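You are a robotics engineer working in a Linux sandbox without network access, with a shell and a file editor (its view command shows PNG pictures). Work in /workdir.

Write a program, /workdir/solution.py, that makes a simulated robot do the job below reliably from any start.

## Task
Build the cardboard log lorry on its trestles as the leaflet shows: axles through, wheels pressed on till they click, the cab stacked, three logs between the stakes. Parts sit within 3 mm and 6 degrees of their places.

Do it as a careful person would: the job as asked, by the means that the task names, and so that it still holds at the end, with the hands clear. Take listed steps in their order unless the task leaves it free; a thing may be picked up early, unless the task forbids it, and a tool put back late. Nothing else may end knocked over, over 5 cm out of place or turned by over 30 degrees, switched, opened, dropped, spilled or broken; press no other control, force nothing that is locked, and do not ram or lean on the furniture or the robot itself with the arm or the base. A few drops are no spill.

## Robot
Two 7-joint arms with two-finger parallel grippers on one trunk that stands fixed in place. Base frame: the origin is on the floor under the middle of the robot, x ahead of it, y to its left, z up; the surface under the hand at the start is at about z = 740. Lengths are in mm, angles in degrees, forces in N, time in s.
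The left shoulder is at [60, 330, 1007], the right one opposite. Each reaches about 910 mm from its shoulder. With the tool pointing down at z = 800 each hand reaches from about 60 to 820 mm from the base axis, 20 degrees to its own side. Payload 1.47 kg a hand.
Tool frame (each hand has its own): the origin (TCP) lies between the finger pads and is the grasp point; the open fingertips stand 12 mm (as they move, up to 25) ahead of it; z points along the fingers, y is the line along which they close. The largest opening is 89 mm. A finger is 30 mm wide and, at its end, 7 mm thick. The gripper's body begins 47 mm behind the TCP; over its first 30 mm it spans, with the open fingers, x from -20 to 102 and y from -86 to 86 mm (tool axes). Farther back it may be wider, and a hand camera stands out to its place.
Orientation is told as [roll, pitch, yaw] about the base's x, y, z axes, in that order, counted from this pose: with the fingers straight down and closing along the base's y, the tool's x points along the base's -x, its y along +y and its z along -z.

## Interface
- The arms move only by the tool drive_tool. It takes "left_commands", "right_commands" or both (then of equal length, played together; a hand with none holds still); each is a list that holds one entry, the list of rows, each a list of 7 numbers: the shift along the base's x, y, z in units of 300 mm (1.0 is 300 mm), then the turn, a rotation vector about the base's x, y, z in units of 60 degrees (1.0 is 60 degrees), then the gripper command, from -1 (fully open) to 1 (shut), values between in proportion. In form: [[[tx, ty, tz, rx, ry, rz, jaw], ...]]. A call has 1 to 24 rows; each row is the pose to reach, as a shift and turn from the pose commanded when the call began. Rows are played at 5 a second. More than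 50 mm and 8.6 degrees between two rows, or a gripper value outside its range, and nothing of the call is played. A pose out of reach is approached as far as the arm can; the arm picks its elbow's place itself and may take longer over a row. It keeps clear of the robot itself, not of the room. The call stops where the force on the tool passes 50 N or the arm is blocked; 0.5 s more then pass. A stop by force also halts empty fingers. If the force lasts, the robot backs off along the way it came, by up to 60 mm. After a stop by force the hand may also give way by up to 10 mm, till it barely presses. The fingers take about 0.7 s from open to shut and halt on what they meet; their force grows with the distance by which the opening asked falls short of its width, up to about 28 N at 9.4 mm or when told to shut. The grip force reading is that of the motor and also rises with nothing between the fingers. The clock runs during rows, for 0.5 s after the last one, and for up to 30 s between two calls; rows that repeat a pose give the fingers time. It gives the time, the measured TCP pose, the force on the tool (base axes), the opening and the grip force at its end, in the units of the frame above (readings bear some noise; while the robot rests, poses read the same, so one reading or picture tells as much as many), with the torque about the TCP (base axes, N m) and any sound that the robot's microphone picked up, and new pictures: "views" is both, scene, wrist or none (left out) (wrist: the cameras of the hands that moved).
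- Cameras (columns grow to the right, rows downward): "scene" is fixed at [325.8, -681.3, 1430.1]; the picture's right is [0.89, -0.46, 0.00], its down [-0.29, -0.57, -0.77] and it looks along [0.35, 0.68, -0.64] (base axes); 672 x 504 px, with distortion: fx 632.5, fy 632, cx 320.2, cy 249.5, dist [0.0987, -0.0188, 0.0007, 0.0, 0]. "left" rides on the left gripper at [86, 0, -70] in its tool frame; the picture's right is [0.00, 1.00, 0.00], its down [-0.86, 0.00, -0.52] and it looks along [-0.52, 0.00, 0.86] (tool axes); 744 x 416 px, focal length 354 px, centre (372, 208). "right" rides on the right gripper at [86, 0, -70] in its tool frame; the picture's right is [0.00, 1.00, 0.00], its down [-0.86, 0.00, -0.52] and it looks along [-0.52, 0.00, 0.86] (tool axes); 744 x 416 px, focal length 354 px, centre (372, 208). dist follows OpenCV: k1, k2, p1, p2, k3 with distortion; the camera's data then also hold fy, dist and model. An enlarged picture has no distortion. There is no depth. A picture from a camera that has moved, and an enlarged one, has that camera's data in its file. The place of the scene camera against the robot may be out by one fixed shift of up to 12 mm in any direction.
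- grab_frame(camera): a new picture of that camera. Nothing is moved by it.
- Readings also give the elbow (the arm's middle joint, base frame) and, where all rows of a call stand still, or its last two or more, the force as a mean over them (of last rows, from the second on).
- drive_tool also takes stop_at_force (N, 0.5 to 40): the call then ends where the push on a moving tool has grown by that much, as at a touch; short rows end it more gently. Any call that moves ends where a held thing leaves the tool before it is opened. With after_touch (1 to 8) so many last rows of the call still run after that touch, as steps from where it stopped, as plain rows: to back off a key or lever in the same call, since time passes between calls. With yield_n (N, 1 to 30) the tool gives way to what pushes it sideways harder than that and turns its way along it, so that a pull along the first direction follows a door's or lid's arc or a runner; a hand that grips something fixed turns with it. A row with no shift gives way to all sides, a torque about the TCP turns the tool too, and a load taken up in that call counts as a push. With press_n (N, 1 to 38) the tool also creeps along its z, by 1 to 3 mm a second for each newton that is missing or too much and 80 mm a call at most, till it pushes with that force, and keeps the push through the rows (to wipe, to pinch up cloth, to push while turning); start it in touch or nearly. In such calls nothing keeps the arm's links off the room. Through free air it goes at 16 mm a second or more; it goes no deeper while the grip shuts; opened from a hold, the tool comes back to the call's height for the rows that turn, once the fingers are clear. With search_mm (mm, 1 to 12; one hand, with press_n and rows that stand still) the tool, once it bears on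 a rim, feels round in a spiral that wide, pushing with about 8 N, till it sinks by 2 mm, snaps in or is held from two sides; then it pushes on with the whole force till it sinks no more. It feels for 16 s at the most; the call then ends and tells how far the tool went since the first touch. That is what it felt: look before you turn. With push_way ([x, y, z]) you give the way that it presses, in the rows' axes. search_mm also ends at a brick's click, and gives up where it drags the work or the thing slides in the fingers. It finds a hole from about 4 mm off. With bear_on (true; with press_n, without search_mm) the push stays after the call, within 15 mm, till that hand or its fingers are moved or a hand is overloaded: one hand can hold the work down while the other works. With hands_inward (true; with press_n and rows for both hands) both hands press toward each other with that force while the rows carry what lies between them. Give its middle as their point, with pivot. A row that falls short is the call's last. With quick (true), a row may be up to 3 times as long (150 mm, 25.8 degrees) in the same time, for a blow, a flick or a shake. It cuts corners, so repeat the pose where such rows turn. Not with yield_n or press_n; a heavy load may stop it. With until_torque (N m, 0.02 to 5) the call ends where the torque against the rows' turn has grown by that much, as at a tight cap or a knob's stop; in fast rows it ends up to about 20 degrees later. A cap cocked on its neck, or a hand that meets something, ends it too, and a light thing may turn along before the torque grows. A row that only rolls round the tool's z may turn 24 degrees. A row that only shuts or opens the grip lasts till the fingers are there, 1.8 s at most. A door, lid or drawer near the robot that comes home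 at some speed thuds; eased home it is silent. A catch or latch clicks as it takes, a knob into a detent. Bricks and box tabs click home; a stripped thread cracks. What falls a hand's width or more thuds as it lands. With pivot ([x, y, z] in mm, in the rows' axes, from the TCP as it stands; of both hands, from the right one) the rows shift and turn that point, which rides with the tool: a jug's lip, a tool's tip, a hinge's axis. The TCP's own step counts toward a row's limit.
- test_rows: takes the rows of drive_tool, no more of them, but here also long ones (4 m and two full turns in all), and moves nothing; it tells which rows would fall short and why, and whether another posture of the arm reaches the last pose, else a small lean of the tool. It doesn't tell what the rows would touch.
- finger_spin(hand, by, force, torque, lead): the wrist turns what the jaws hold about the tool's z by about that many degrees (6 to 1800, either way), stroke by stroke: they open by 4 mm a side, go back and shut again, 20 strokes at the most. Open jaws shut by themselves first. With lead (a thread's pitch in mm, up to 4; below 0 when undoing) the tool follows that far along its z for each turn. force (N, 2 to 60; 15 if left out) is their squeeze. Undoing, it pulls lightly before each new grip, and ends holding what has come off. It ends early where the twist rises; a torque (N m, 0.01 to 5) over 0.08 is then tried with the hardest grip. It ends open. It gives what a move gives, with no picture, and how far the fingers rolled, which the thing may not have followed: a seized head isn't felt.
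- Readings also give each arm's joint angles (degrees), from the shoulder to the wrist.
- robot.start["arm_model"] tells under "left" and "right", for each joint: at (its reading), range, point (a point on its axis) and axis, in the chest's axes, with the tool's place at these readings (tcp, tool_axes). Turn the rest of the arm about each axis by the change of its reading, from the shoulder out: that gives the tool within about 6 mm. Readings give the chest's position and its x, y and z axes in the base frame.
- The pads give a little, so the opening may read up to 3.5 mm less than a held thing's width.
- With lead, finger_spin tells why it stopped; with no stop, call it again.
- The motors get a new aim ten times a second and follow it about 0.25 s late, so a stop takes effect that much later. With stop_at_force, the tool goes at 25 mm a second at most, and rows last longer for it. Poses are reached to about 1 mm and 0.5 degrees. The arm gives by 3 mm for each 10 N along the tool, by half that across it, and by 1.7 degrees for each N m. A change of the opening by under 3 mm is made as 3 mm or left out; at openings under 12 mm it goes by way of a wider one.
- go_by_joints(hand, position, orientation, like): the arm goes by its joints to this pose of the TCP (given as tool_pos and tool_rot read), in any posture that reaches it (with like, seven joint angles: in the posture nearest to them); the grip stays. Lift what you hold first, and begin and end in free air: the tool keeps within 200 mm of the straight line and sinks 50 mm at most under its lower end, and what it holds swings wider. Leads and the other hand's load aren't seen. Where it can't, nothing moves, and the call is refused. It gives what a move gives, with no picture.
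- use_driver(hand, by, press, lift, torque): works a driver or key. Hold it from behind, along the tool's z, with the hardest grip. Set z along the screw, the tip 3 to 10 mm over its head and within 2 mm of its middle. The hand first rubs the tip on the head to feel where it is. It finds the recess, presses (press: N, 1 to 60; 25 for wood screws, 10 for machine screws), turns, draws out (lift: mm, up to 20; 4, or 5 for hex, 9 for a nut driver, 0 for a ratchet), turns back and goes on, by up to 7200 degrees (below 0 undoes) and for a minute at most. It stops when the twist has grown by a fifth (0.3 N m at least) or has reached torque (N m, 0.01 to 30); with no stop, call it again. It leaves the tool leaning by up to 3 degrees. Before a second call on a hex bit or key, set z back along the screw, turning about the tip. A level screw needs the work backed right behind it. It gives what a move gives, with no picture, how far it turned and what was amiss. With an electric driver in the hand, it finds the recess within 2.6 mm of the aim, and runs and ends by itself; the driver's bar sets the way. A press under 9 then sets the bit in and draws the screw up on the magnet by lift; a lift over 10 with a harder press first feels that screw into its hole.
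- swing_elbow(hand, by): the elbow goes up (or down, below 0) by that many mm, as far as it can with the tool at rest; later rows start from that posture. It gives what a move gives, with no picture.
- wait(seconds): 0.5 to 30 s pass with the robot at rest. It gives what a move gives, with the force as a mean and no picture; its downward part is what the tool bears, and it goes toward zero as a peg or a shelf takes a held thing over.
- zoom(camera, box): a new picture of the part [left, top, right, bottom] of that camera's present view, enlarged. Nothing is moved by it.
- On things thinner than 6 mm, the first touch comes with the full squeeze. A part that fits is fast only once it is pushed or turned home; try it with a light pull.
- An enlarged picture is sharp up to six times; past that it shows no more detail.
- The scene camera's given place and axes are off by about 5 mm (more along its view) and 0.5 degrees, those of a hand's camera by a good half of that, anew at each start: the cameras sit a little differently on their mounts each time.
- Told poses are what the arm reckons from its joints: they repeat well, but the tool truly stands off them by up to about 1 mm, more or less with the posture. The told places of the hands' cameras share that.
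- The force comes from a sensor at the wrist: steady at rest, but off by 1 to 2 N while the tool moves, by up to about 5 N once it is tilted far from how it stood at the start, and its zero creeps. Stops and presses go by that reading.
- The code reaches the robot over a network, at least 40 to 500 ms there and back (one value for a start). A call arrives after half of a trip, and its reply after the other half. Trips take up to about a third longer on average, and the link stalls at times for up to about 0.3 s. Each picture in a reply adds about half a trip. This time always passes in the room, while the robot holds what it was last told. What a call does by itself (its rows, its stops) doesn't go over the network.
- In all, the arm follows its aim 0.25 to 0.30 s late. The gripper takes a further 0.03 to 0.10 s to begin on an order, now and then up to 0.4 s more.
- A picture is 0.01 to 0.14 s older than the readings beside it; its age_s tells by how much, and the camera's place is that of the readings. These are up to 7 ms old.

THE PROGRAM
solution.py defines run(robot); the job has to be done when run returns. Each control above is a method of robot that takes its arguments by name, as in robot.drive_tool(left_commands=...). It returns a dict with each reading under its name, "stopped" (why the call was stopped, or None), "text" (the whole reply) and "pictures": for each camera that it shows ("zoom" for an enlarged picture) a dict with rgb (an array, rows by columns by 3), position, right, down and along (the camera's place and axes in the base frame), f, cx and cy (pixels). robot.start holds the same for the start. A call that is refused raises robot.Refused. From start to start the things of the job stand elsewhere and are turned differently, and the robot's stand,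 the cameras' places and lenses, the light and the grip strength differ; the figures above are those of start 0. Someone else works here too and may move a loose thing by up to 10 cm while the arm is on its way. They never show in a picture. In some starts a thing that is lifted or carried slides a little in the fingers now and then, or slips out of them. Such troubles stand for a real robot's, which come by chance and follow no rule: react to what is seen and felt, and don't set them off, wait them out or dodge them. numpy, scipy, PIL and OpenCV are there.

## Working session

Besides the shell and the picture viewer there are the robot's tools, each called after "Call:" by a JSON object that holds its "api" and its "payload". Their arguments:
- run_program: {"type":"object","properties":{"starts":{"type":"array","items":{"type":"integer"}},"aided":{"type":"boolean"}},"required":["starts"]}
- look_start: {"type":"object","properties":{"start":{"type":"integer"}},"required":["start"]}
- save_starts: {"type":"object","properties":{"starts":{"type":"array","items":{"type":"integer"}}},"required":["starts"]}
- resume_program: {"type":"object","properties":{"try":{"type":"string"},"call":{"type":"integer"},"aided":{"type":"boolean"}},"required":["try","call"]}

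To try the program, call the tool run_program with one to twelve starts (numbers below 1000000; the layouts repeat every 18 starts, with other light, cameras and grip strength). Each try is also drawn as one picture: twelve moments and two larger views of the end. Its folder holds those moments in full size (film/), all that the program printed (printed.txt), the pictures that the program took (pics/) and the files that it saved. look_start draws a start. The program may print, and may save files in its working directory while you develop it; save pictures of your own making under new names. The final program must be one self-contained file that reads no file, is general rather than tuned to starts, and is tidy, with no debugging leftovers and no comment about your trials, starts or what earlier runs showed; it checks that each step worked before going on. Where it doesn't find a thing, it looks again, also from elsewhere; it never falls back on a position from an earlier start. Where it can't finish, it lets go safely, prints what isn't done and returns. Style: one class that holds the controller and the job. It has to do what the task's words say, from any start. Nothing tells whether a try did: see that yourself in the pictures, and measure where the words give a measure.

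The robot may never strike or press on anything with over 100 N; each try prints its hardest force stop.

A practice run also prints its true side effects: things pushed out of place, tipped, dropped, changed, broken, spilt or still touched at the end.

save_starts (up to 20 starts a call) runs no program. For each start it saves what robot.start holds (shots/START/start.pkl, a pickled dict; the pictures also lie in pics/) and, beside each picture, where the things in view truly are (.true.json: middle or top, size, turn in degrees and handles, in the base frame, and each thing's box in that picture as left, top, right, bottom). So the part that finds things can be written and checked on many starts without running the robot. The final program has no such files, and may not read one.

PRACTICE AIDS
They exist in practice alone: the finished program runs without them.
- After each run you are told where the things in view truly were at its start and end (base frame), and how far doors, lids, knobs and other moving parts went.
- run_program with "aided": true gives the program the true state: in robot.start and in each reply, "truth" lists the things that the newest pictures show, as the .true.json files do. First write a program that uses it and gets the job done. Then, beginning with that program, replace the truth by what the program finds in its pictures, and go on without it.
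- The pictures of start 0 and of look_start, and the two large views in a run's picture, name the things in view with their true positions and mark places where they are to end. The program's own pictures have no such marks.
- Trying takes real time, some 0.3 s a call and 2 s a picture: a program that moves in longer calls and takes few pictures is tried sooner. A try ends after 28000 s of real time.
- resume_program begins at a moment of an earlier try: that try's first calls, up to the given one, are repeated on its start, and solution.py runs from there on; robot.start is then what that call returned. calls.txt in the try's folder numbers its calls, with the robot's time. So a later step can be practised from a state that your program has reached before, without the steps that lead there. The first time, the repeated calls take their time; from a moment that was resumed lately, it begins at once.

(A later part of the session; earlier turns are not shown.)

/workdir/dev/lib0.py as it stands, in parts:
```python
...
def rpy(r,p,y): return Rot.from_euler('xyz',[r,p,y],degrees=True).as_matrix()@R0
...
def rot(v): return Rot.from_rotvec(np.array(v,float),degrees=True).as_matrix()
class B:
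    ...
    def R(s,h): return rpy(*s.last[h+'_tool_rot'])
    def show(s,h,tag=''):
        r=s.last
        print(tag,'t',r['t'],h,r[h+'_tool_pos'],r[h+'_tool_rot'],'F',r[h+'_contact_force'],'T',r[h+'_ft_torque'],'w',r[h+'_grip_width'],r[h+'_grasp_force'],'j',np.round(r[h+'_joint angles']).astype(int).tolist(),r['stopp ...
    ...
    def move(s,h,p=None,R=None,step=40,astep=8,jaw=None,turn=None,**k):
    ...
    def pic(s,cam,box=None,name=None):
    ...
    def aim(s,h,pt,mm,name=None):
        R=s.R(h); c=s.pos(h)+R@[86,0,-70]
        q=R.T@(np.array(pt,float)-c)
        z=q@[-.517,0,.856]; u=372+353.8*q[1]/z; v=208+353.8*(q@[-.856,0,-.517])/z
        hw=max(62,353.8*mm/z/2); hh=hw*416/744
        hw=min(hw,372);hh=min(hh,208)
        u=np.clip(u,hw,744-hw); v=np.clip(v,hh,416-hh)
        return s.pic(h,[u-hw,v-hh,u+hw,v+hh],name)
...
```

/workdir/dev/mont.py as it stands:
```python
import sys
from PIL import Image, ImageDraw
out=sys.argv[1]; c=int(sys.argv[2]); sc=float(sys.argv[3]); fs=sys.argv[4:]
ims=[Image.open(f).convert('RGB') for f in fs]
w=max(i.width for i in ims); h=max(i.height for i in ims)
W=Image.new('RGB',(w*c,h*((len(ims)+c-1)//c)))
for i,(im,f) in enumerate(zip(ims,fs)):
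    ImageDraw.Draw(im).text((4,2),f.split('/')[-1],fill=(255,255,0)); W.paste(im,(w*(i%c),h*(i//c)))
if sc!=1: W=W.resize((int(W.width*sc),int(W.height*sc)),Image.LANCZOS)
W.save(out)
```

View /tmp/a.png

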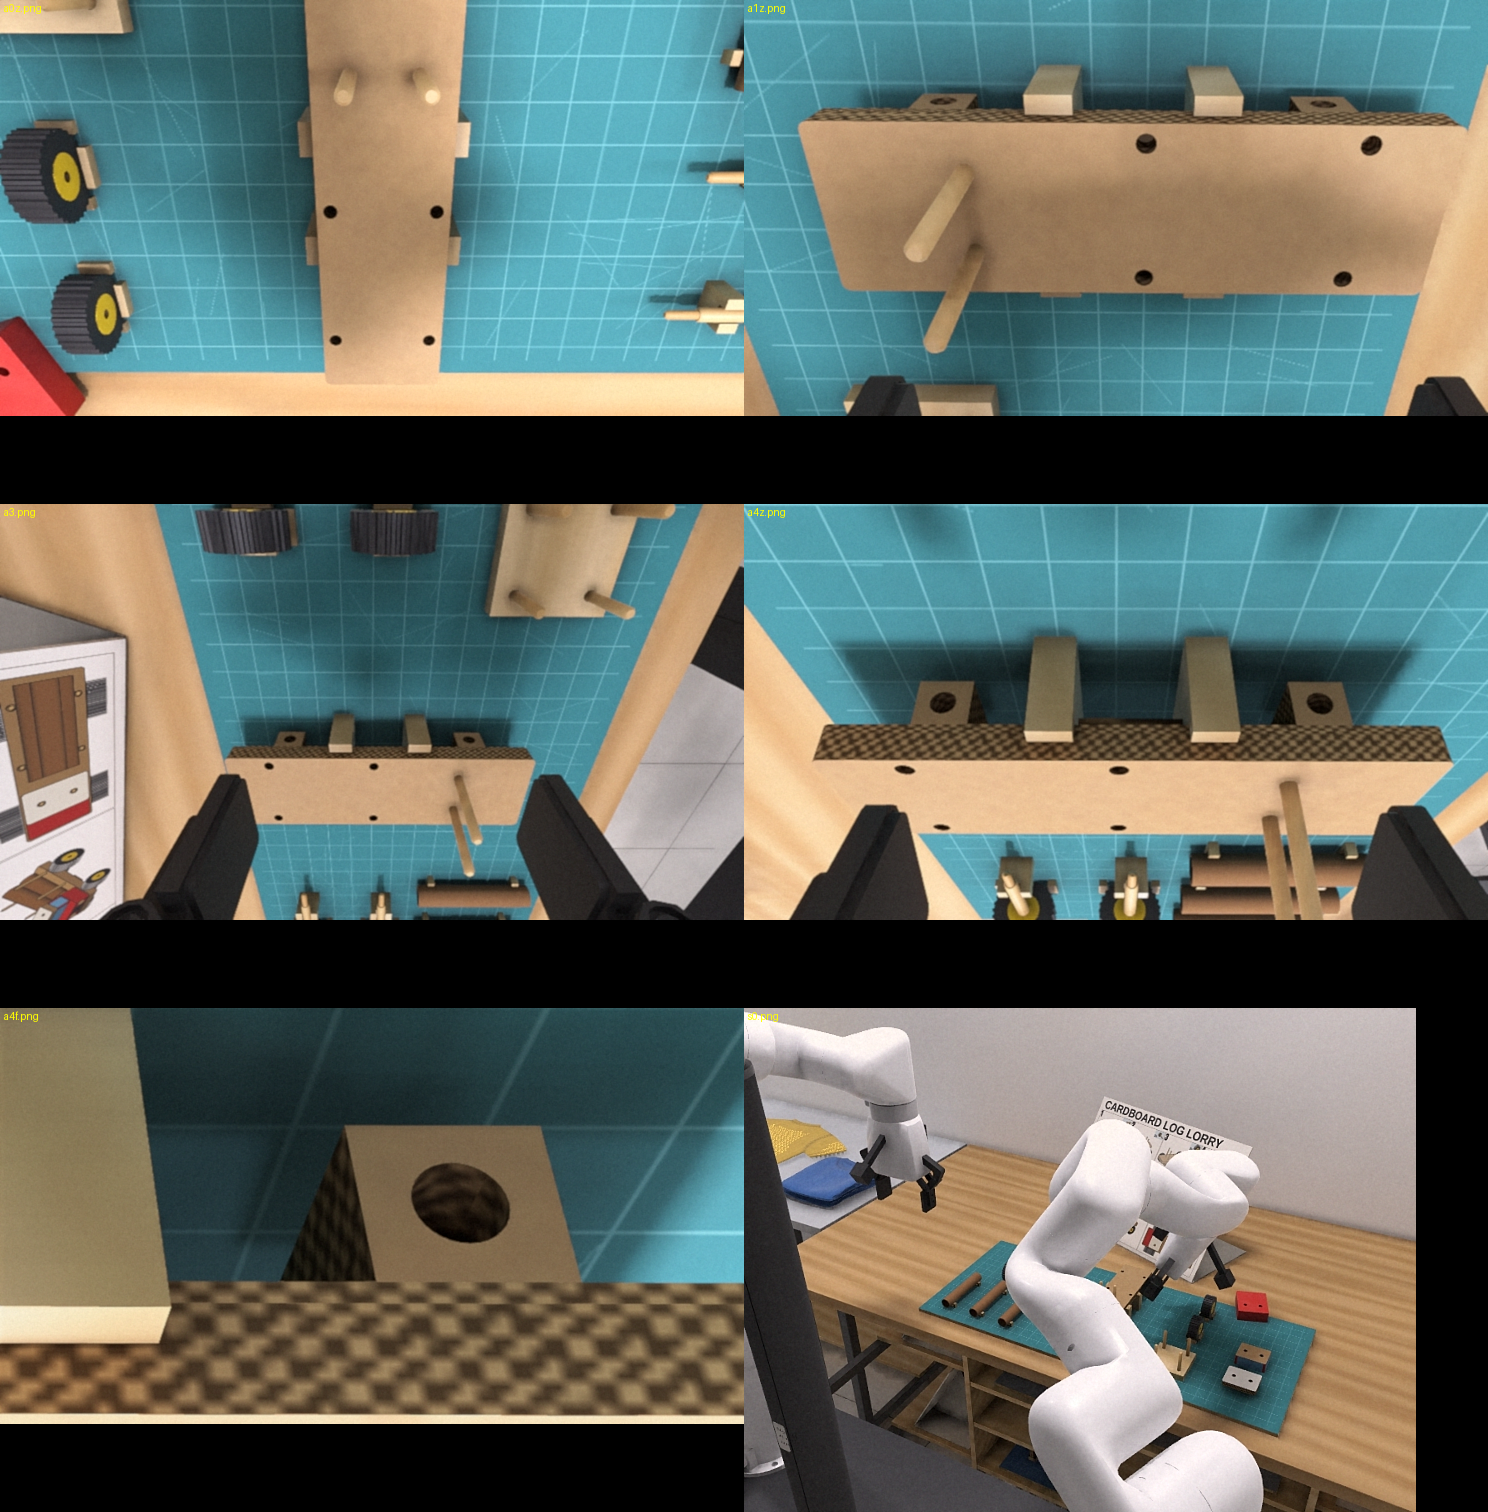

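```bash
cd /workdir/dev; cat > e2.py <<'E'
def run(robot):
    b=B(robot)
    def go(h,p,R=None):
        b.move(h,p,R); b.show(h)
    go('right',[480,-260,950]); b.pic('right',name='r0')
    go('right',[560,-275,880]); b.pic('right',name='r1')
    b.aim('right',[519,-275,765],110,'r1roof'); b.aim('right',[589,-275,768],110,'r1win'); b.aim('right',[738,-233,768],140,'r1bon')
    go('right',[460,-275,830],rpy(0,-25,0)); b.pic('right',name='r2'); b.aim('right',[519,-275,760],110,'r2roof')
    go('right',[540,-152,880],rpy(0,0,0)); b.pic('right',name='r3'); b.aim('right',[515,-152,770],150,'r3st'); b.aim('right',[609,-164,770],100,'r3wh')
    go('right',[555,-260,860],rpy(0,0,-90)); b.pic('right',name='r4'); b.aim('right',[589,-275,760],110,'r4win')
    go('right',[600,-275,860],rpy(0,0,-180)); b.pic('right',name='r5'); b.aim('right',[589,-275,760],110,'r5win')
    go('right',[560,-275,860],rpy(0,0,-180)); b.pic('right',name='r6')
    go('right',[590,-310,860],rpy(0,0,-270)); b.pic('right',name='r7'); b.aim('right',[589,-275,760],110,'r7win'); b.aim('right',[519,-275,760],110,'r7roof')
    go('right',[609,-210,840],rot([20,0,0])@rpy(0,0,-270)); b.pic('right',name='r8'); b.aim('right',[609,-173,770],90,'r8wh'); b.aim('right',[515,-152,770],150,'r8st')
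    go('right',[700,-233,860],rpy(0,0,-270)); b.pic('right',name='r9'); b.aim('right',[738,-233,760],140,'r9bon')
    go('right',[450,-330,1000],rpy(0,0,-270))
    go('left',[540,230,930]); b.pic('left',name='l0'); b.aim('left',[517,230,760],260,'l0logs')
    go('left',[660,197,880]); b.pic('left',name='l1'); b.aim('left',[609,197,770],130,'l1ax'); b.aim('left',[609,165,770],50,'l1tip')
    go('left',[590,197,840],rpy(0,0,0)); b.pic('left',name='l2'); b.aim('left',[609,197,770],130,'l2ax')
    go('left',[609,150,860],rpy(0,0,90)); b.pic('left',name='l3'); b.aim('left',[609,197,770],130,'l3ax'); b.aim('left',[517,165,760],170,'l3log')
    go('left',[614,40,900],rpy(0,0,90));
    go('left',[614,40,900],rpy(0,0,180)); b.pic('left',name='l4')
    go('left',[609,270,860],rpy(0,0,270)); b.pic('left',name='l5'); b.aim('left',[609,235,770],100,'l5ax')
    go('left',[614,90,850],rot([-25,0,0])@rpy(0,0,270)); b.pic('left',name='l6'); b.aim('left',[614,25,775],240,'l6z')
    b.pic('scene',name='s0')
E
cat lib0.py e2.py > ../solution.py
```

```text
(no output)
```

Call:
{"api": "run_program", "payload": {"starts": [4], "aided": true}}

```text
start 4: the program ran to its end; ended at 57 s after 58 calls; force stops 0; side effects: none; picture: runs/004_start4/film.png
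truly, at the start (base frame, mm): wheel axle middle [609.0, 197.0, 770.0], turned -94.0 degrees; wheel axle middle [684.0, 197.0, 770.0], turned -94.0 degrees; bonnet middle [738.0, -233.0, 759.0], turned 109.0 degrees; window block middle [589.0, -275.0, 758.0], turned -90.0 degrees; cab roof middle [519.0, -275.0, 760.0], turned -90.0 degrees; stake middle [537.0, -130.0, 773.0], turned -90.0 degrees; stake middle [537.0, -174.0, 773.0], turned -90.0 degrees; stake middle [493.0, -130.0, 773.0], turned -90.0 degrees; stake middle [493.0, -174.0, 773.0], turned -90.0 degrees; log middle [517.0, 295.0, 761.0], turned -90.0 degrees; log middle [517.0, 230.0, 761.0], turned -90.0 degrees; log middle [517.0, 165.0, 761.0], turned -90.0 degrees; wheel middle [609.0, -164.0, 770.0], turned 150.0 degrees; wheel middle [684.0, -164.0, 770.0], turned 150.0 degrees; lorry chassis middle [614.0, -5.0, 803.0], turned -90.0 degrees; lorry board middle [589.0, -5.0, 763.0], turned -90.0 degrees
truly, at the end (base frame, mm): wheel axle middle [609.0, 197.0, 770.0], turned -94.0 degrees; bonnet middle [738.0, -233.0, 759.0], turned 109.0 degrees; window block middle [589.0, -275.0, 758.0], turned -90.0 degrees; cab roof middle [519.0, -275.0, 760.0], turned -90.0 degrees; stake middle [537.0, -130.0, 773.0], turned -90.0 degrees; stake middle [537.0, -174.0, 773.0], turned -90.0 degrees; stake middle [493.0, -130.0, 773.0], turned -90.0 degrees; stake middle [493.0, -174.0, 773.0], turned -90.0 degrees; log middle [517.0, 295.0, 761.0], turned -90.0 degrees; log middle [517.0, 165.0, 761.0], turned -90.0 degrees; wheel middle [609.0, -164.0, 770.0], turned 150.0 degrees; wheel middle [684.0, -164.0, 770.0], turned 150.0 degrees; lorry chassis middle [614.0, -5.0, 803.0], turned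 -90.0 degrees; lorry board middle [589.0, -5.0, 763.0], turned -90.0 degrees; leaflet middle [945.0, 68.0, 873.0], turned -110.0 degrees
 [560.4, -274.6, 880.6] [0.1, 0.2, -0.1] F [0.2, -0.2, -0.1] T [0.03, 0.02, 0.01] w 88.8 0.2 j [126, -28, -113, 115, -30, 57, -152] 
 t 6.3 right [459.3, -274.8, 829.4] [-0.1, -25.1, 0.0] F [0.0, -0.1, 0.3] T [-0.02, 0.02, 0.02] w 88.8 0.1 j [60, -8, -62, 156, -66, 7, -119] 
 t 9.7 right [540.6, -153.2, 880.9] [0.2, 0.2, 0.0] F [0.2, 0.1, 0.1] T [0.0, 0.02, 0.0] w 88.8 0.0 j [69, 22, -54, 114, 22, 55, -175] 
 t 14.8 right [555.2, -259.0, 859.6] [-0.2, 0.0, -90.2] F [0.0, 0.0, 0.3] T [0.01, -0.01, 0.0] w 88.8 0.1 j [70, 33, -69, 117, 37, 57, -108] 
 t 18.8 right [600.1, -274.7, 859.5] [0.1, -0.4, -179.8] F [0.1, -0.2, -0.1] T [0.02, 0.01, 0.0] w 88.8 0.0 j [65, 52, -76, 104, 54, 71, -28] 
 t 20.7 right [559.4, -275.6, 860.3] [-0.3, 0.1, 179.8] F [0.2, 0.0, 0.0] T [0.0, 0.02, -0.01] w 88.8 0.0 j [74, 48, -81, 115, 53, 67, -29] 
 t 24.2 right [590.2, -309.5, 859.3] [0.3, 0.0, 90.1] F [-0.1, -0.2, -0.1] T [0.03, -0.02, 0.01] w 88.8 0.0 j [66, 61, -85, 106, 63, 78, 53] 
 t 27.5 right [609.4, -210.7, 840.7] [0.0, -20.0, 90.1] F [0.0, -0.1, 0.0] T [0.03, -0.02, 0.02] w 88.8 0.0 j [61, 57, -76, 102, 76, 83, 54] 
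 t 30.8 right [699.3, -232.5, 859.9] [-0.1, 0.2, 90.0] F [0.0, 0.0, -0.1] T [-0.01, -0.01, 0.0] w 88.8 0.1 j [49, 68, -77, 72, 66, 85, 70] 
 t 34.1 right [449.4, -329.9, 999.9] [-0.2, 0.0, 90.1] F [0.3, 0.0, 0.0] T [-0.01, 0.04, -0.01] w 88.8 0.0 j [92, 57, -118, 124, 48, 91, 49] 
 t 35.9 left [540.1, 231.0, 929.2] [0.0, 0.0, 0.1] F [0.1, 0.0, -0.2] T [0.01, 0.02, 0.0] w 88.8 0.1 j [33, 6, -22, 116, 3, 58, -170] 
 t 38.2 left [659.9, 196.8, 880.4] [0.0, 0.1, 0.0] F [0.1, -0.7, 0.4] T [0.1, 0.02, 0.0] w 88.8 0.1 j [28, 34, -20, 86, 12, 62, -175] 
 t 40.7 left [589.9, 196.3, 840.3] [-0.1, -0.2, 0.0] F [0.0, -0.1, 0.0] T [0.02, 0.02, 0.0] w 88.8 0.0 j [32, 24, -19, 109, 10, 49, -173] 
 t 44.6 left [609.0, 150.4, 859.8] [0.1, 0.0, 90.1] F [0.0, -0.4, 0.1] T [0.06, -0.01, -0.01] w 88.8 0.0 j [47, 31, -34, 98, 20, 57, -85] 
 t 47.1 left [614.3, 40.2, 900.1] [0.1, -0.1, 90.0] F [0.5, -0.3, 0.4] T [0.05, 0.06, 0.0] w 88.8 0.0 j [51, 38, -32, 80, 21, 68, -74] 
 t 50.2 left [614.1, 39.9, 900.5] [-0.1, 0.2, -179.8] F [0.0, 0.0, 0.1] T [0.0, 0.0, 0.0] w 88.8 0.1 j [60, 43, -48, 80, 32, 71, 10] 
 t 53.6 left [609.0, 269.4, 860.0] [-0.1, 0.0, -90.2] F [0.1, -0.4, -0.2] T [0.06, 0.02, 0.0] w 88.8 0.1 j [60, 44, -67, 103, 45, 65, 68] 
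 t 56.1 left [614.0, 90.2, 849.8] [0.1, -25.1, -90.2] F [0.3, -0.1, 0.2] T [0.03, 0.04, -0.02] w 88.8 0.0 j [57, 41, -52, 98, 64, 66, 69]
```

```bash
cd /workdir/runs/004_start4; python3 ../../dev/mont.py /tmp/a.png 3 0.85 r1roof.png r1win.png r1bon.png r2roof.png r4win.png r5win.png r7win.png r8wh.png r8st.png l1ax.png l3ax.png l3log.png l0logs.png l5ax.png l6z.png
```

```text
(no output)
```

View /tmp/a.png

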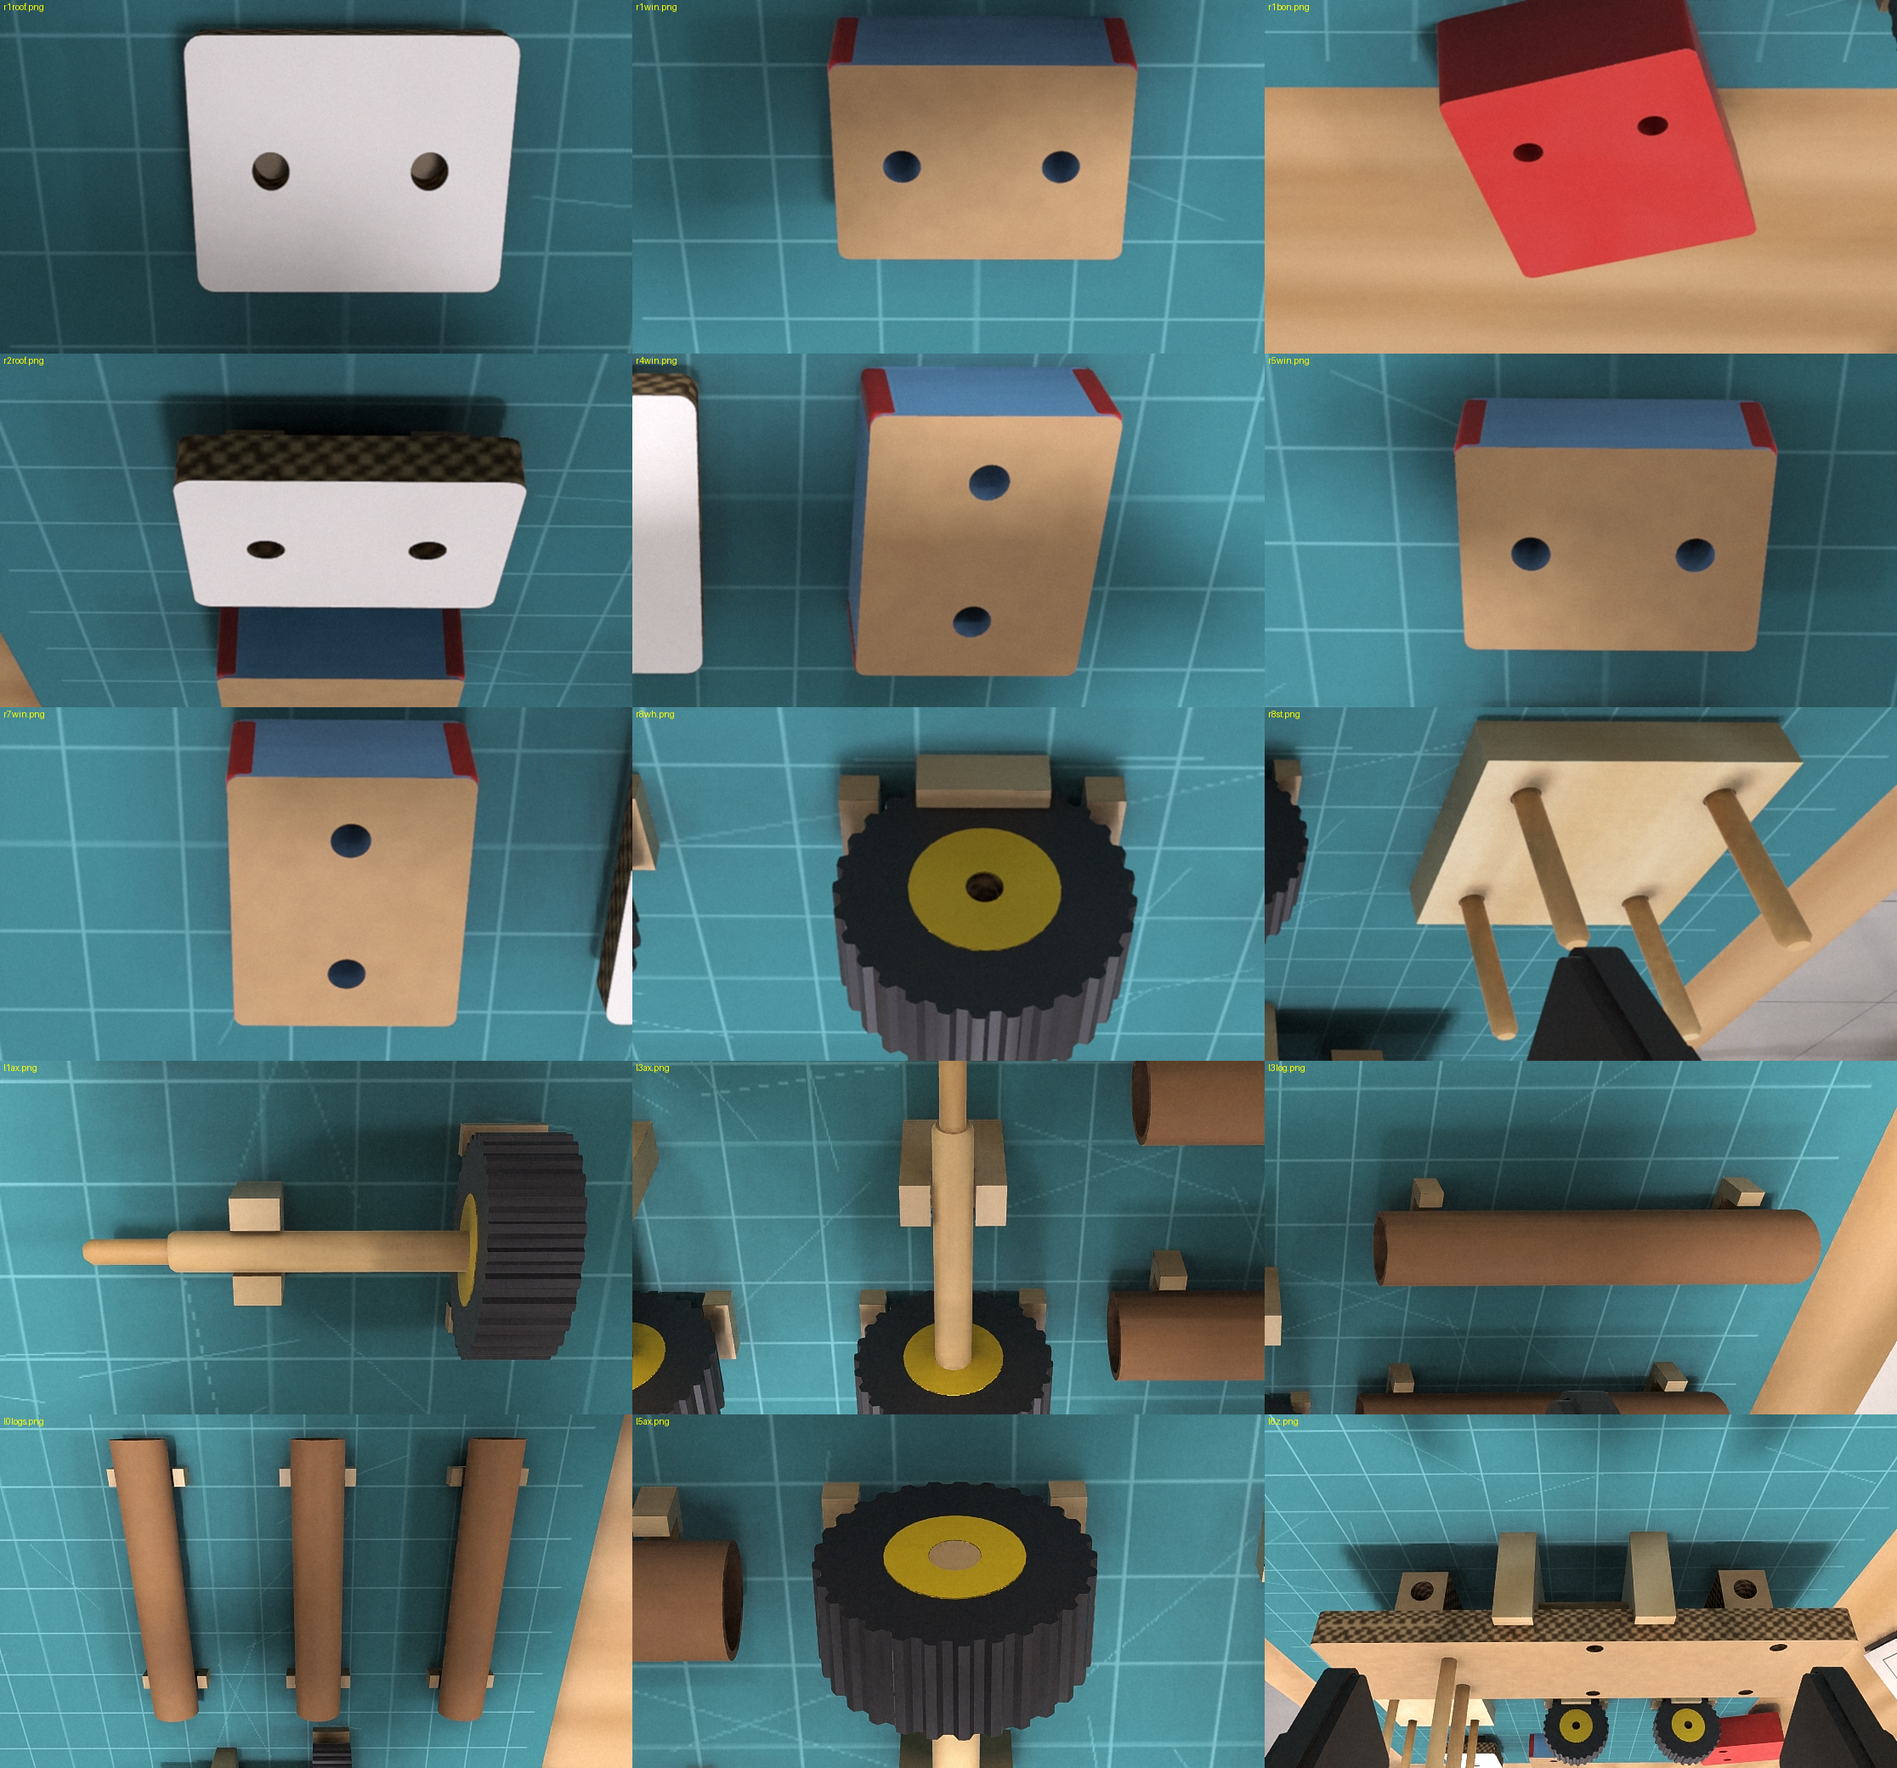

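```bash
cd /workdir/dev; cat > vis0.py <<'E'
import numpy as np, json, cv2
from PIL import Image
from scipy.spatial.transform import Rotation as Rot
from scipy.ndimage import map_coordinates, gaussian_filter
from scipy.optimize import least_squares
class Cam:
    def __init__(s,path):
        s.d=d=json.load(open(path+'.json')); s.rgb=np.array(Image.open(path+'.png').convert('RGB'))
        s.p=np.array(d['position'],float); R=np.array([d['right'],d['down'],d['along']]).T
        U,_,V=np.linalg.svd(R); s.R=U@V; s.f=d['f']; s.c=np.array([d['cx'],d['cy']]); s.p0=s.p.copy(); s.R0=s.R.copy()
    def proj(s,P):
        q=(np.asarray(P,float)-s.p)@s.R
        return q[...,:2]/np.maximum(q[...,2:],1e-3)*s.f+s.c
    def ray(s,uv):
        uv=np.asarray(uv,float); q=np.concatenate([(uv-s.c)/s.f,np.ones(uv.shape[:-1]+(1,))],-1); return q@s.R.T
    def hit(s,uv,ax,val):
        r=s.ray(uv); t=(val-s.p[ax])/r[...,ax]; return s.p+r*t[...,None]
    def ortho(s,o,a,b,na,nb,res):
        i,j=np.meshgrid(np.arange(int(na/res)),np.arange(int(nb/res)))
        P=np.array(o,float)+i[...,None]*res*np.array(a,float)+j[...,None]*res*np.array(b,float)
        uv=s.proj(P).astype(np.float32); return cv2.remap(s.rgb,uv[...,0],uv[...,1],cv2.INTER_CUBIC)
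E
python3 - <<'E'
from vis0 import *
o=[]
for n in ['r0','l0']:
    c=Cam('../runs/004_start4/'+n); im=c.ortho([589-170,-5-370,748],[0,1,0],[1,0,0],740,340,0.5)
    for k in range(-350,351,50): cv2.line(im,(int((k+370)*2),0),(int((k+370)*2),12),(255,0,0),1)
    for k in range(-150,151,50): cv2.line(im,(0,int((k+170)*2)),(12,int((k+170)*2)),(255,0,0),1)
    o.append(im)
Image.fromarray(np.vstack(o)).save('/tmp/a.png')
E
```

```text
(no output)
```

View /tmp/a.png

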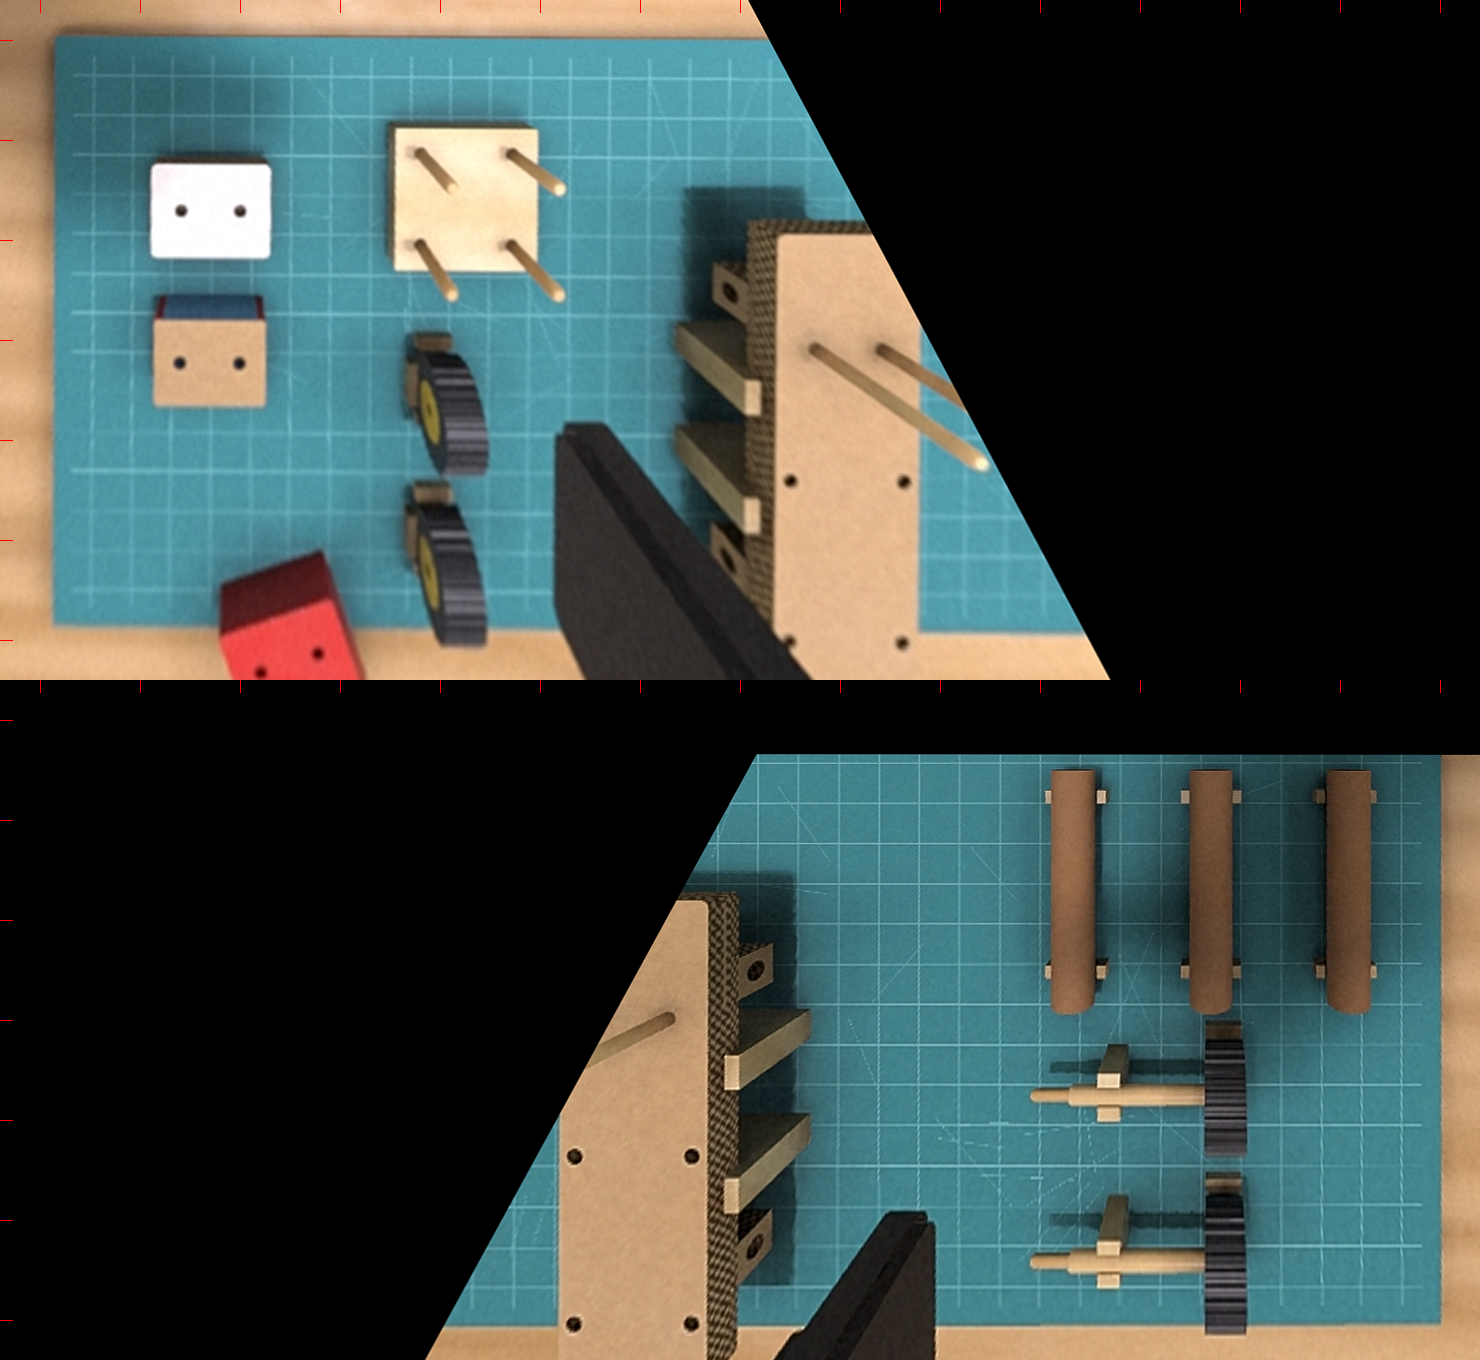

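```bash
cd /workdir/dev; cat >> vis0.py <<'E'
GX=np.arange(-130,131,20.); GY=np.arange(-330,331,20.)
def grid_samples(step=2.5):
    P=[];D=[];ID=[]
    for k,x in enumerate(GX):
        t=np.arange(-338,339,step); t=t[np.abs((t%20)-10)>2]
        P.append(np.c_[np.full(len(t),x),t,0*t]); D.append(np.tile([1.,0,0],(len(t),1))); ID.append(np.full(len(t),k))
    for k,y in enumerate(GY):
        t=np.arange(-138,139,step); t=t[np.abs((t%20)-10)>2]
        P.append(np.c_[t,np.full(len(t),y),0*t]); D.append(np.tile([0.,1,0],(len(t),1))); ID.append(np.full(len(t),100+k))
    return np.vstack(P),np.vstack(D),np.concatenate(ID)
def grid_obs(c,O,rng,off=None):
    P,N,ID=grid_samples(2.5 if c.f<900 else 1.0); P=P+O
    if off is not None: P=P+N*np.array([off.get(i,0) for i in ID])[:,None]
    H,W=c.rgb.shape[:2]
    uv=c.proj(P); z=((P-c.p)@c.R)[:,2]
    ok=(z>20)&(uv[:,0]>3)&(uv[:,0]<W-4)&(uv[:,1]>3)&(uv[:,1]<H-4); P,N,ID=P[ok],N[ok],ID[ok]
    T=np.cross(N,[0,0,1.])
    s=np.arange(-rng-2,rng+2.01,0.1)
    im=c.rgb.astype(np.float32)
    prof=0
    for t in(-.8,-.4,0,.4,.8):
        q=c.proj(P[:,None]+N[:,None]*s[None,:,None]+T[:,None]*t).astype(np.float32)
        prof=prof+cv2.remap(im,q[...,0],q[...,1],cv2.INTER_LINEAR,borderMode=cv2.BORDER_REPLICATE)/5
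    teal=(prof[...,1]>prof[...,0]*1.15)&(prof[...,2]>prof[...,0]*1.15)&(prof[...,1]>40)
    g=np.log(prof.sum(-1)+10)
    from scipy.ndimage import gaussian_filter1d as gf, minimum_filter1d as mf
    r=-gf(g,4.5,axis=1,order=2,mode='nearest')
    gs=gf(g,2,axis=1)
    r=np.where(mf(teal.astype(np.uint8),31,axis=1)>0,r,-1); r[:,:20]=-1; r[:,-20:]=-1
    k=r.argmax(1); i=np.arange(len(k)); k=np.clip(k,20,len(s)-21)
    a,b,d=r[i,k-1],r[i,k],r[i,k+1]
    good=(a>0)&(d>0)&(b>=a)&(b>=d)&(gs[i,k]-np.maximum(gs[i,k-15],gs[i,k+15])>0.03)
    o=s[k]+0.1*0.5*(a-d)/np.minimum(a-2*b+d,-1e-9)
    return P[good],N[good],c.proj(P+N*o[:,None])[good],ID[good]
def grid_fit(c,O,off=None,fitf=False):
    for rng in(7,3,1,1):
        P,N,uv,ID=grid_obs(c,O,rng,off)
        if len(P)<30: return None
        p,R,f=c.p.copy(),c.R.copy(),c.f
        def res(x):
            c.p=p+x[:3]; c.R=Rot.from_rotvec(x[3:6]/200).as_matrix()@R
            if fitf: c.f=f*(1+x[6]/200)
            e=((c.hit(uv,2,O[2])-P)*N).sum(1)
            return np.r_[e,(c.p-c.p0)*0.01,Rot.from_matrix(c.R@c.R0.T).as_rotvec()*2]
        sol=least_squares(res,np.zeros(7 if fitf else 6),loss='cauchy',f_scale=rng*0.15); e=res(sol.x)[:-6]
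    return e,ID
E
python3 - <<'E'
from vis0 import *
import glob,collections
np.set_printoptions(precision=2,suppress=True,linewidth=160)
O=np.array([589.,-5,748])
acc=collections.defaultdict(list)
R0=np.diag([-1.,1,-1])
for n in ['003_start4/a%d'%i for i in range(5)]+['004_start4/r%d'%i for i in range(10)]+['004_start4/l%d'%i for i in range(7)]:
    c=Cam('../runs/'+n); e,ID=grid_fit(c,O)
    h=c.d['cam']; Rt=Rot.from_euler('xyz',c.d[h+'_tool_rot'],degrees=True).as_matrix()@R0
    c2=Cam('../runs/'+n); grid_fit(c2,O,fitf=True)
    print(n,len(e),'mad %.3f'%np.median(abs(e)),'dp base',c.p-c.p0,'dp tool',Rt.T@(c.p-c.p0),'dR tool',Rt.T@Rot.from_matrix(c.R@c.R0.T).as_rotvec(degrees=True),'f %.1f'%c2.f)
    for i in set(ID):
        if (ID==i).sum()>10: acc[i].append(np.median(e[ID==i]))
print({int(k):(round(float(np.mean(v)),2),round(float(np.std(v)),2)) for k,v in sorted(acc.items())})
E
```

```text
003_start4/a0 2300 mad 0.145 dp base [-0.12 -5.43  1.42] dp tool [ 0.1  -5.43 -1.43] dR tool [ 0.13 -0.12 -0.36] f 354.6
003_start4/a1 1584 mad 0.117 dp base [-4.92  1.06  1.41] dp tool [ 1.06 -4.93 -1.39] dR tool [ 0.   -0.07 -0.42] f 354.0
003_start4/a2 2275 mad 0.114 dp base [1.44 5.52 1.43] dp tool [ 1.42 -5.53 -1.42] dR tool [-0.03  0.04 -0.39] f 354.0
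003_start4/a3 1588 mad 0.117 dp base [ 5.92 -0.74  1.32] dp tool [ 0.75 -5.91 -1.33] dR tool [ 0.09  0.1  -0.37] f 354.0
003_start4/a4 1030 mad 0.066 dp base [ 6.51 -1.61  1.09] dp tool [ 0.97 -6.52 -1.64] dR tool [-0.06  0.1  -0.38] f 355.7
004_start4/r0 1781 mad 0.169 dp base [ 0.96 -5.75  2.1 ] dp tool [-0.96 -5.75 -2.11] dR tool [ 0.13 -0.15 -0.31] f 354.2
004_start4/r1 1518 mad 0.114 dp base [ 0.76 -5.77  2.72] dp tool [-0.76 -5.76 -2.74] dR tool [ 0.2  -0.21 -0.31] f 354.3
004_start4/r2 876 mad 0.140 dp base [-0.11 -5.83  1.31] dp tool [-0.46 -5.83 -1.22] dR tool [-0.02 -0.13 -0.39] f 353.3
004_start4/r3 2080 mad 0.117 dp base [ 0.49 -5.31  1.86] dp tool [-0.48 -5.31 -1.88] dR tool [ 0.17 -0.09 -0.38] f 354.5
004_start4/r4 1072 mad 0.044 dp base [-4.36  0.84  1.43] dp tool [ 0.82 -4.37 -1.42] dR tool [ 0.02 -0.14 -0.4 ] f 354.0
004_start4/r5 1471 mad 0.087 dp base [1.97 5.55 1.94] dp tool [ 1.97 -5.54 -1.96] dR tool [-0.07 -0.05 -0.43] f 354.6
004_start4/r6 1189 mad 0.093 dp base [1.89 5.35 1.89] dp tool [ 1.87 -5.37 -1.86] dR tool [-0.08  0.04 -0.41] f 353.7
004_start4/r7 1289 mad 0.093 dp base [ 6.64 -0.96  1.73] dp tool [ 0.98 -6.63 -1.76] dR tool [ 0.02  0.1  -0.4 ] f 356.2
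004_start4/r8 1153 mad 0.073 dp base [ 6.49 -1.5   1.27] dp tool [ 0.99 -6.49 -1.71] dR tool [-0.07  0.1  -0.4 ] f 354.4
004_start4/r9 1251 mad 0.078 dp base [ 6.29 -0.31  1.47] dp tool [ 0.31 -6.3  -1.46] dR tool [ 0.06  0.13 -0.4 ] f 354.0
004_start4/l0 2101 mad 0.125 dp base [-0.53 -0.7  -0.94] dp tool [ 0.53 -0.7   0.94] dR tool [-0.11  0.17 -0.01] f 354.4
004_start4/l1 1250 mad 0.092 dp base [-0.89 -1.43 -1.17] dp tool [ 0.89 -1.43  1.17] dR tool [-0.2   0.12  0.  ] f 355.2
004_start4/l2 1416 mad 0.104 dp base [-0.73 -1.07 -1.23] dp tool [ 0.74 -1.07  1.23] dR tool [-0.16  0.15  0.02] f 354.2
004_start4/l3 1401 mad 0.062 dp base [ 1.62 -1.97 -1.31] dp tool [ 1.97 -1.62  1.31] dR tool [-0.15 -0.   -0.02] f 352.8
004_start4/l4 2217 mad 0.134 dp base [ 2.79 -0.02 -1.14] dp tool [2.79 0.03 1.15] dR tool [-0.03  0.04 -0.02] f 355.7
004_start4/l5 1641 mad 0.102 dp base [ 0.33  1.21 -1.01] dp tool [1.21 0.32 1.01] dR tool [-0.1   0.1  -0.01] f 355.7
004_start4/l6 1386 mad 0.070 dp base [ 0.21  0.88 -1.81] dp tool [1.56 0.21 1.26] dR tool [-0.15  0.09 -0.03] f 354.1
{0: (0.02, 0.05), 1: (-0.03, 0.11), 2: (0.02, 0.05), 3: (0.02, 0.08), 4: (-0.02, 0.08), 5: (0.02, 0.08), 6: (-0.03, 0.06), 7: (-0.0, 0.11), 8: (0.01, 0.14), 9: (0.02, 0.1), 10: (-0.02, 0.07), 11: (0.02, 0.06), 12: (0.0, 0.09), 13: (-0.04, 0.07), 100: (0.07, 0.07), 101: (0.04, 0.15), 102: (-0.23, 0.11), 103: (0.03, 0.03), 104: (0.18, 0.08), 105: (-0.08, 0.14), 106: (-0.12, 0.12), 107: (0.08, 0.04), 108: (0.13, 0.06), 109: (-0.05, 0.08), 110: (-0.18, 0.16), 111: (0.11, 0.08), 112: (0.14, 0.09), 113: (-0.1, 0.06), 114: (-0.12, 0.1), 115: (0.22, 0.12), 116: (0.04, 0.17), 117: (-0.03, 0.2), 118: (-0.17, 0.08), 119: (0.14, 0.05), 120: (0.08, 0.09), 121: (-0.13, 0.1), 122: (-0.08, 0.1), 123: (0.26, 0.14), 124: (0.04, 0.14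), 125: (-0.13, 0.04), 126: (-0.09, 0.04), 127: (0.15, 0.09), 128: (0.02, 0.08), 129: (-0.13, 0.15), 130: (-0.02, 0.06), 131: (0.26, 0.18), 132: (0.01, 0.1), 133: (0.0, 0.16)}
```

```bash
cd /workdir/dev; cat >> vis0.py <<'E'
def load(run,full,zoom=None,O=(589.,-5,748)):
    c=Cam(f'../runs/{run}/{full}'); grid_fit(c,np.array(O))
    if zoom is None: return c
    z=Cam(f'../runs/{run}/{zoom}'); z.p=c.p+(z.p0-c.p0); z.R=c.R@c.R0.T@z.R0; return z
def panel(c,o,a,b,ra,rb,res,tick=5,label=''):
    o=np.array(o,float);a=np.array(a,float);b=np.array(b,float)
    im=c.ortho(o+a*ra[0]+b*rb[0],a,b,ra[1]-ra[0],rb[1]-rb[0],res).copy()
    ov=im.copy()
    for k in range(int(np.ceil(ra[0]/tick))*tick,int(ra[1])+1,tick):
        x=int(round((k-ra[0])/res)); cv2.line(ov,(x,0),(x,9999),(255,255,0),1); cv2.putText(im,str(k),(x+1,10),0,.33,(255,255,255))
    for k in range(int(np.ceil(rb[0]/tick))*tick,int(rb[1])+1,tick):
        y=int(round((k-rb[0])/res)); cv2.line(ov,(0,y),(9999,y),(255,255,0),1); cv2.putText(im,str(k),(0,y-1),0,.33,(255,255,255))
    im=cv2.addWeighted(im,.75,ov,.25,0); cv2.putText(im,label,(30,28),0,.5,(255,0,255)); return im
def stack(rows,out='/tmp/a.png'):
    R=[]
    for r in rows:
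        h=max(i.shape[0] for i in r); R.append(np.hstack([np.pad(i,((0,h-i.shape[0]),(0,4),(0,0))) for i in r]))
    w=max(i.shape[1] for i in R); Image.fromarray(np.vstack([np.pad(i,((0,4),(0,w-i.shape[1]),(0,0))) for i in R])).save(out)
E
python3 - <<'E'
from vis0 import *
C=[614,-5,748]
X=[1,0,0];Y=[0,1,0];Z=[0,0,1];nZ=[0,0,-1]
a=load('003_start4','a1','a1z'); b=load('003_start4','a3'); s=load('003_start4','a4','a4z'); l=load('004_start4','l6','l6z')
r=[[panel(a,[614,-5,790],X,Y,(-105,105),(-35,35),.125,label='top z790 from +y')],[panel(b,[614,-5,790],X,Y,(-105,105),(-35,35),.125,label='top z790 from -y')],
 [panel(s,[614,-35,748],X,nZ,(-105,105),(-50,0),.125,label='side y-30')]]
stack(r)
E
```

```text
(no output)
```

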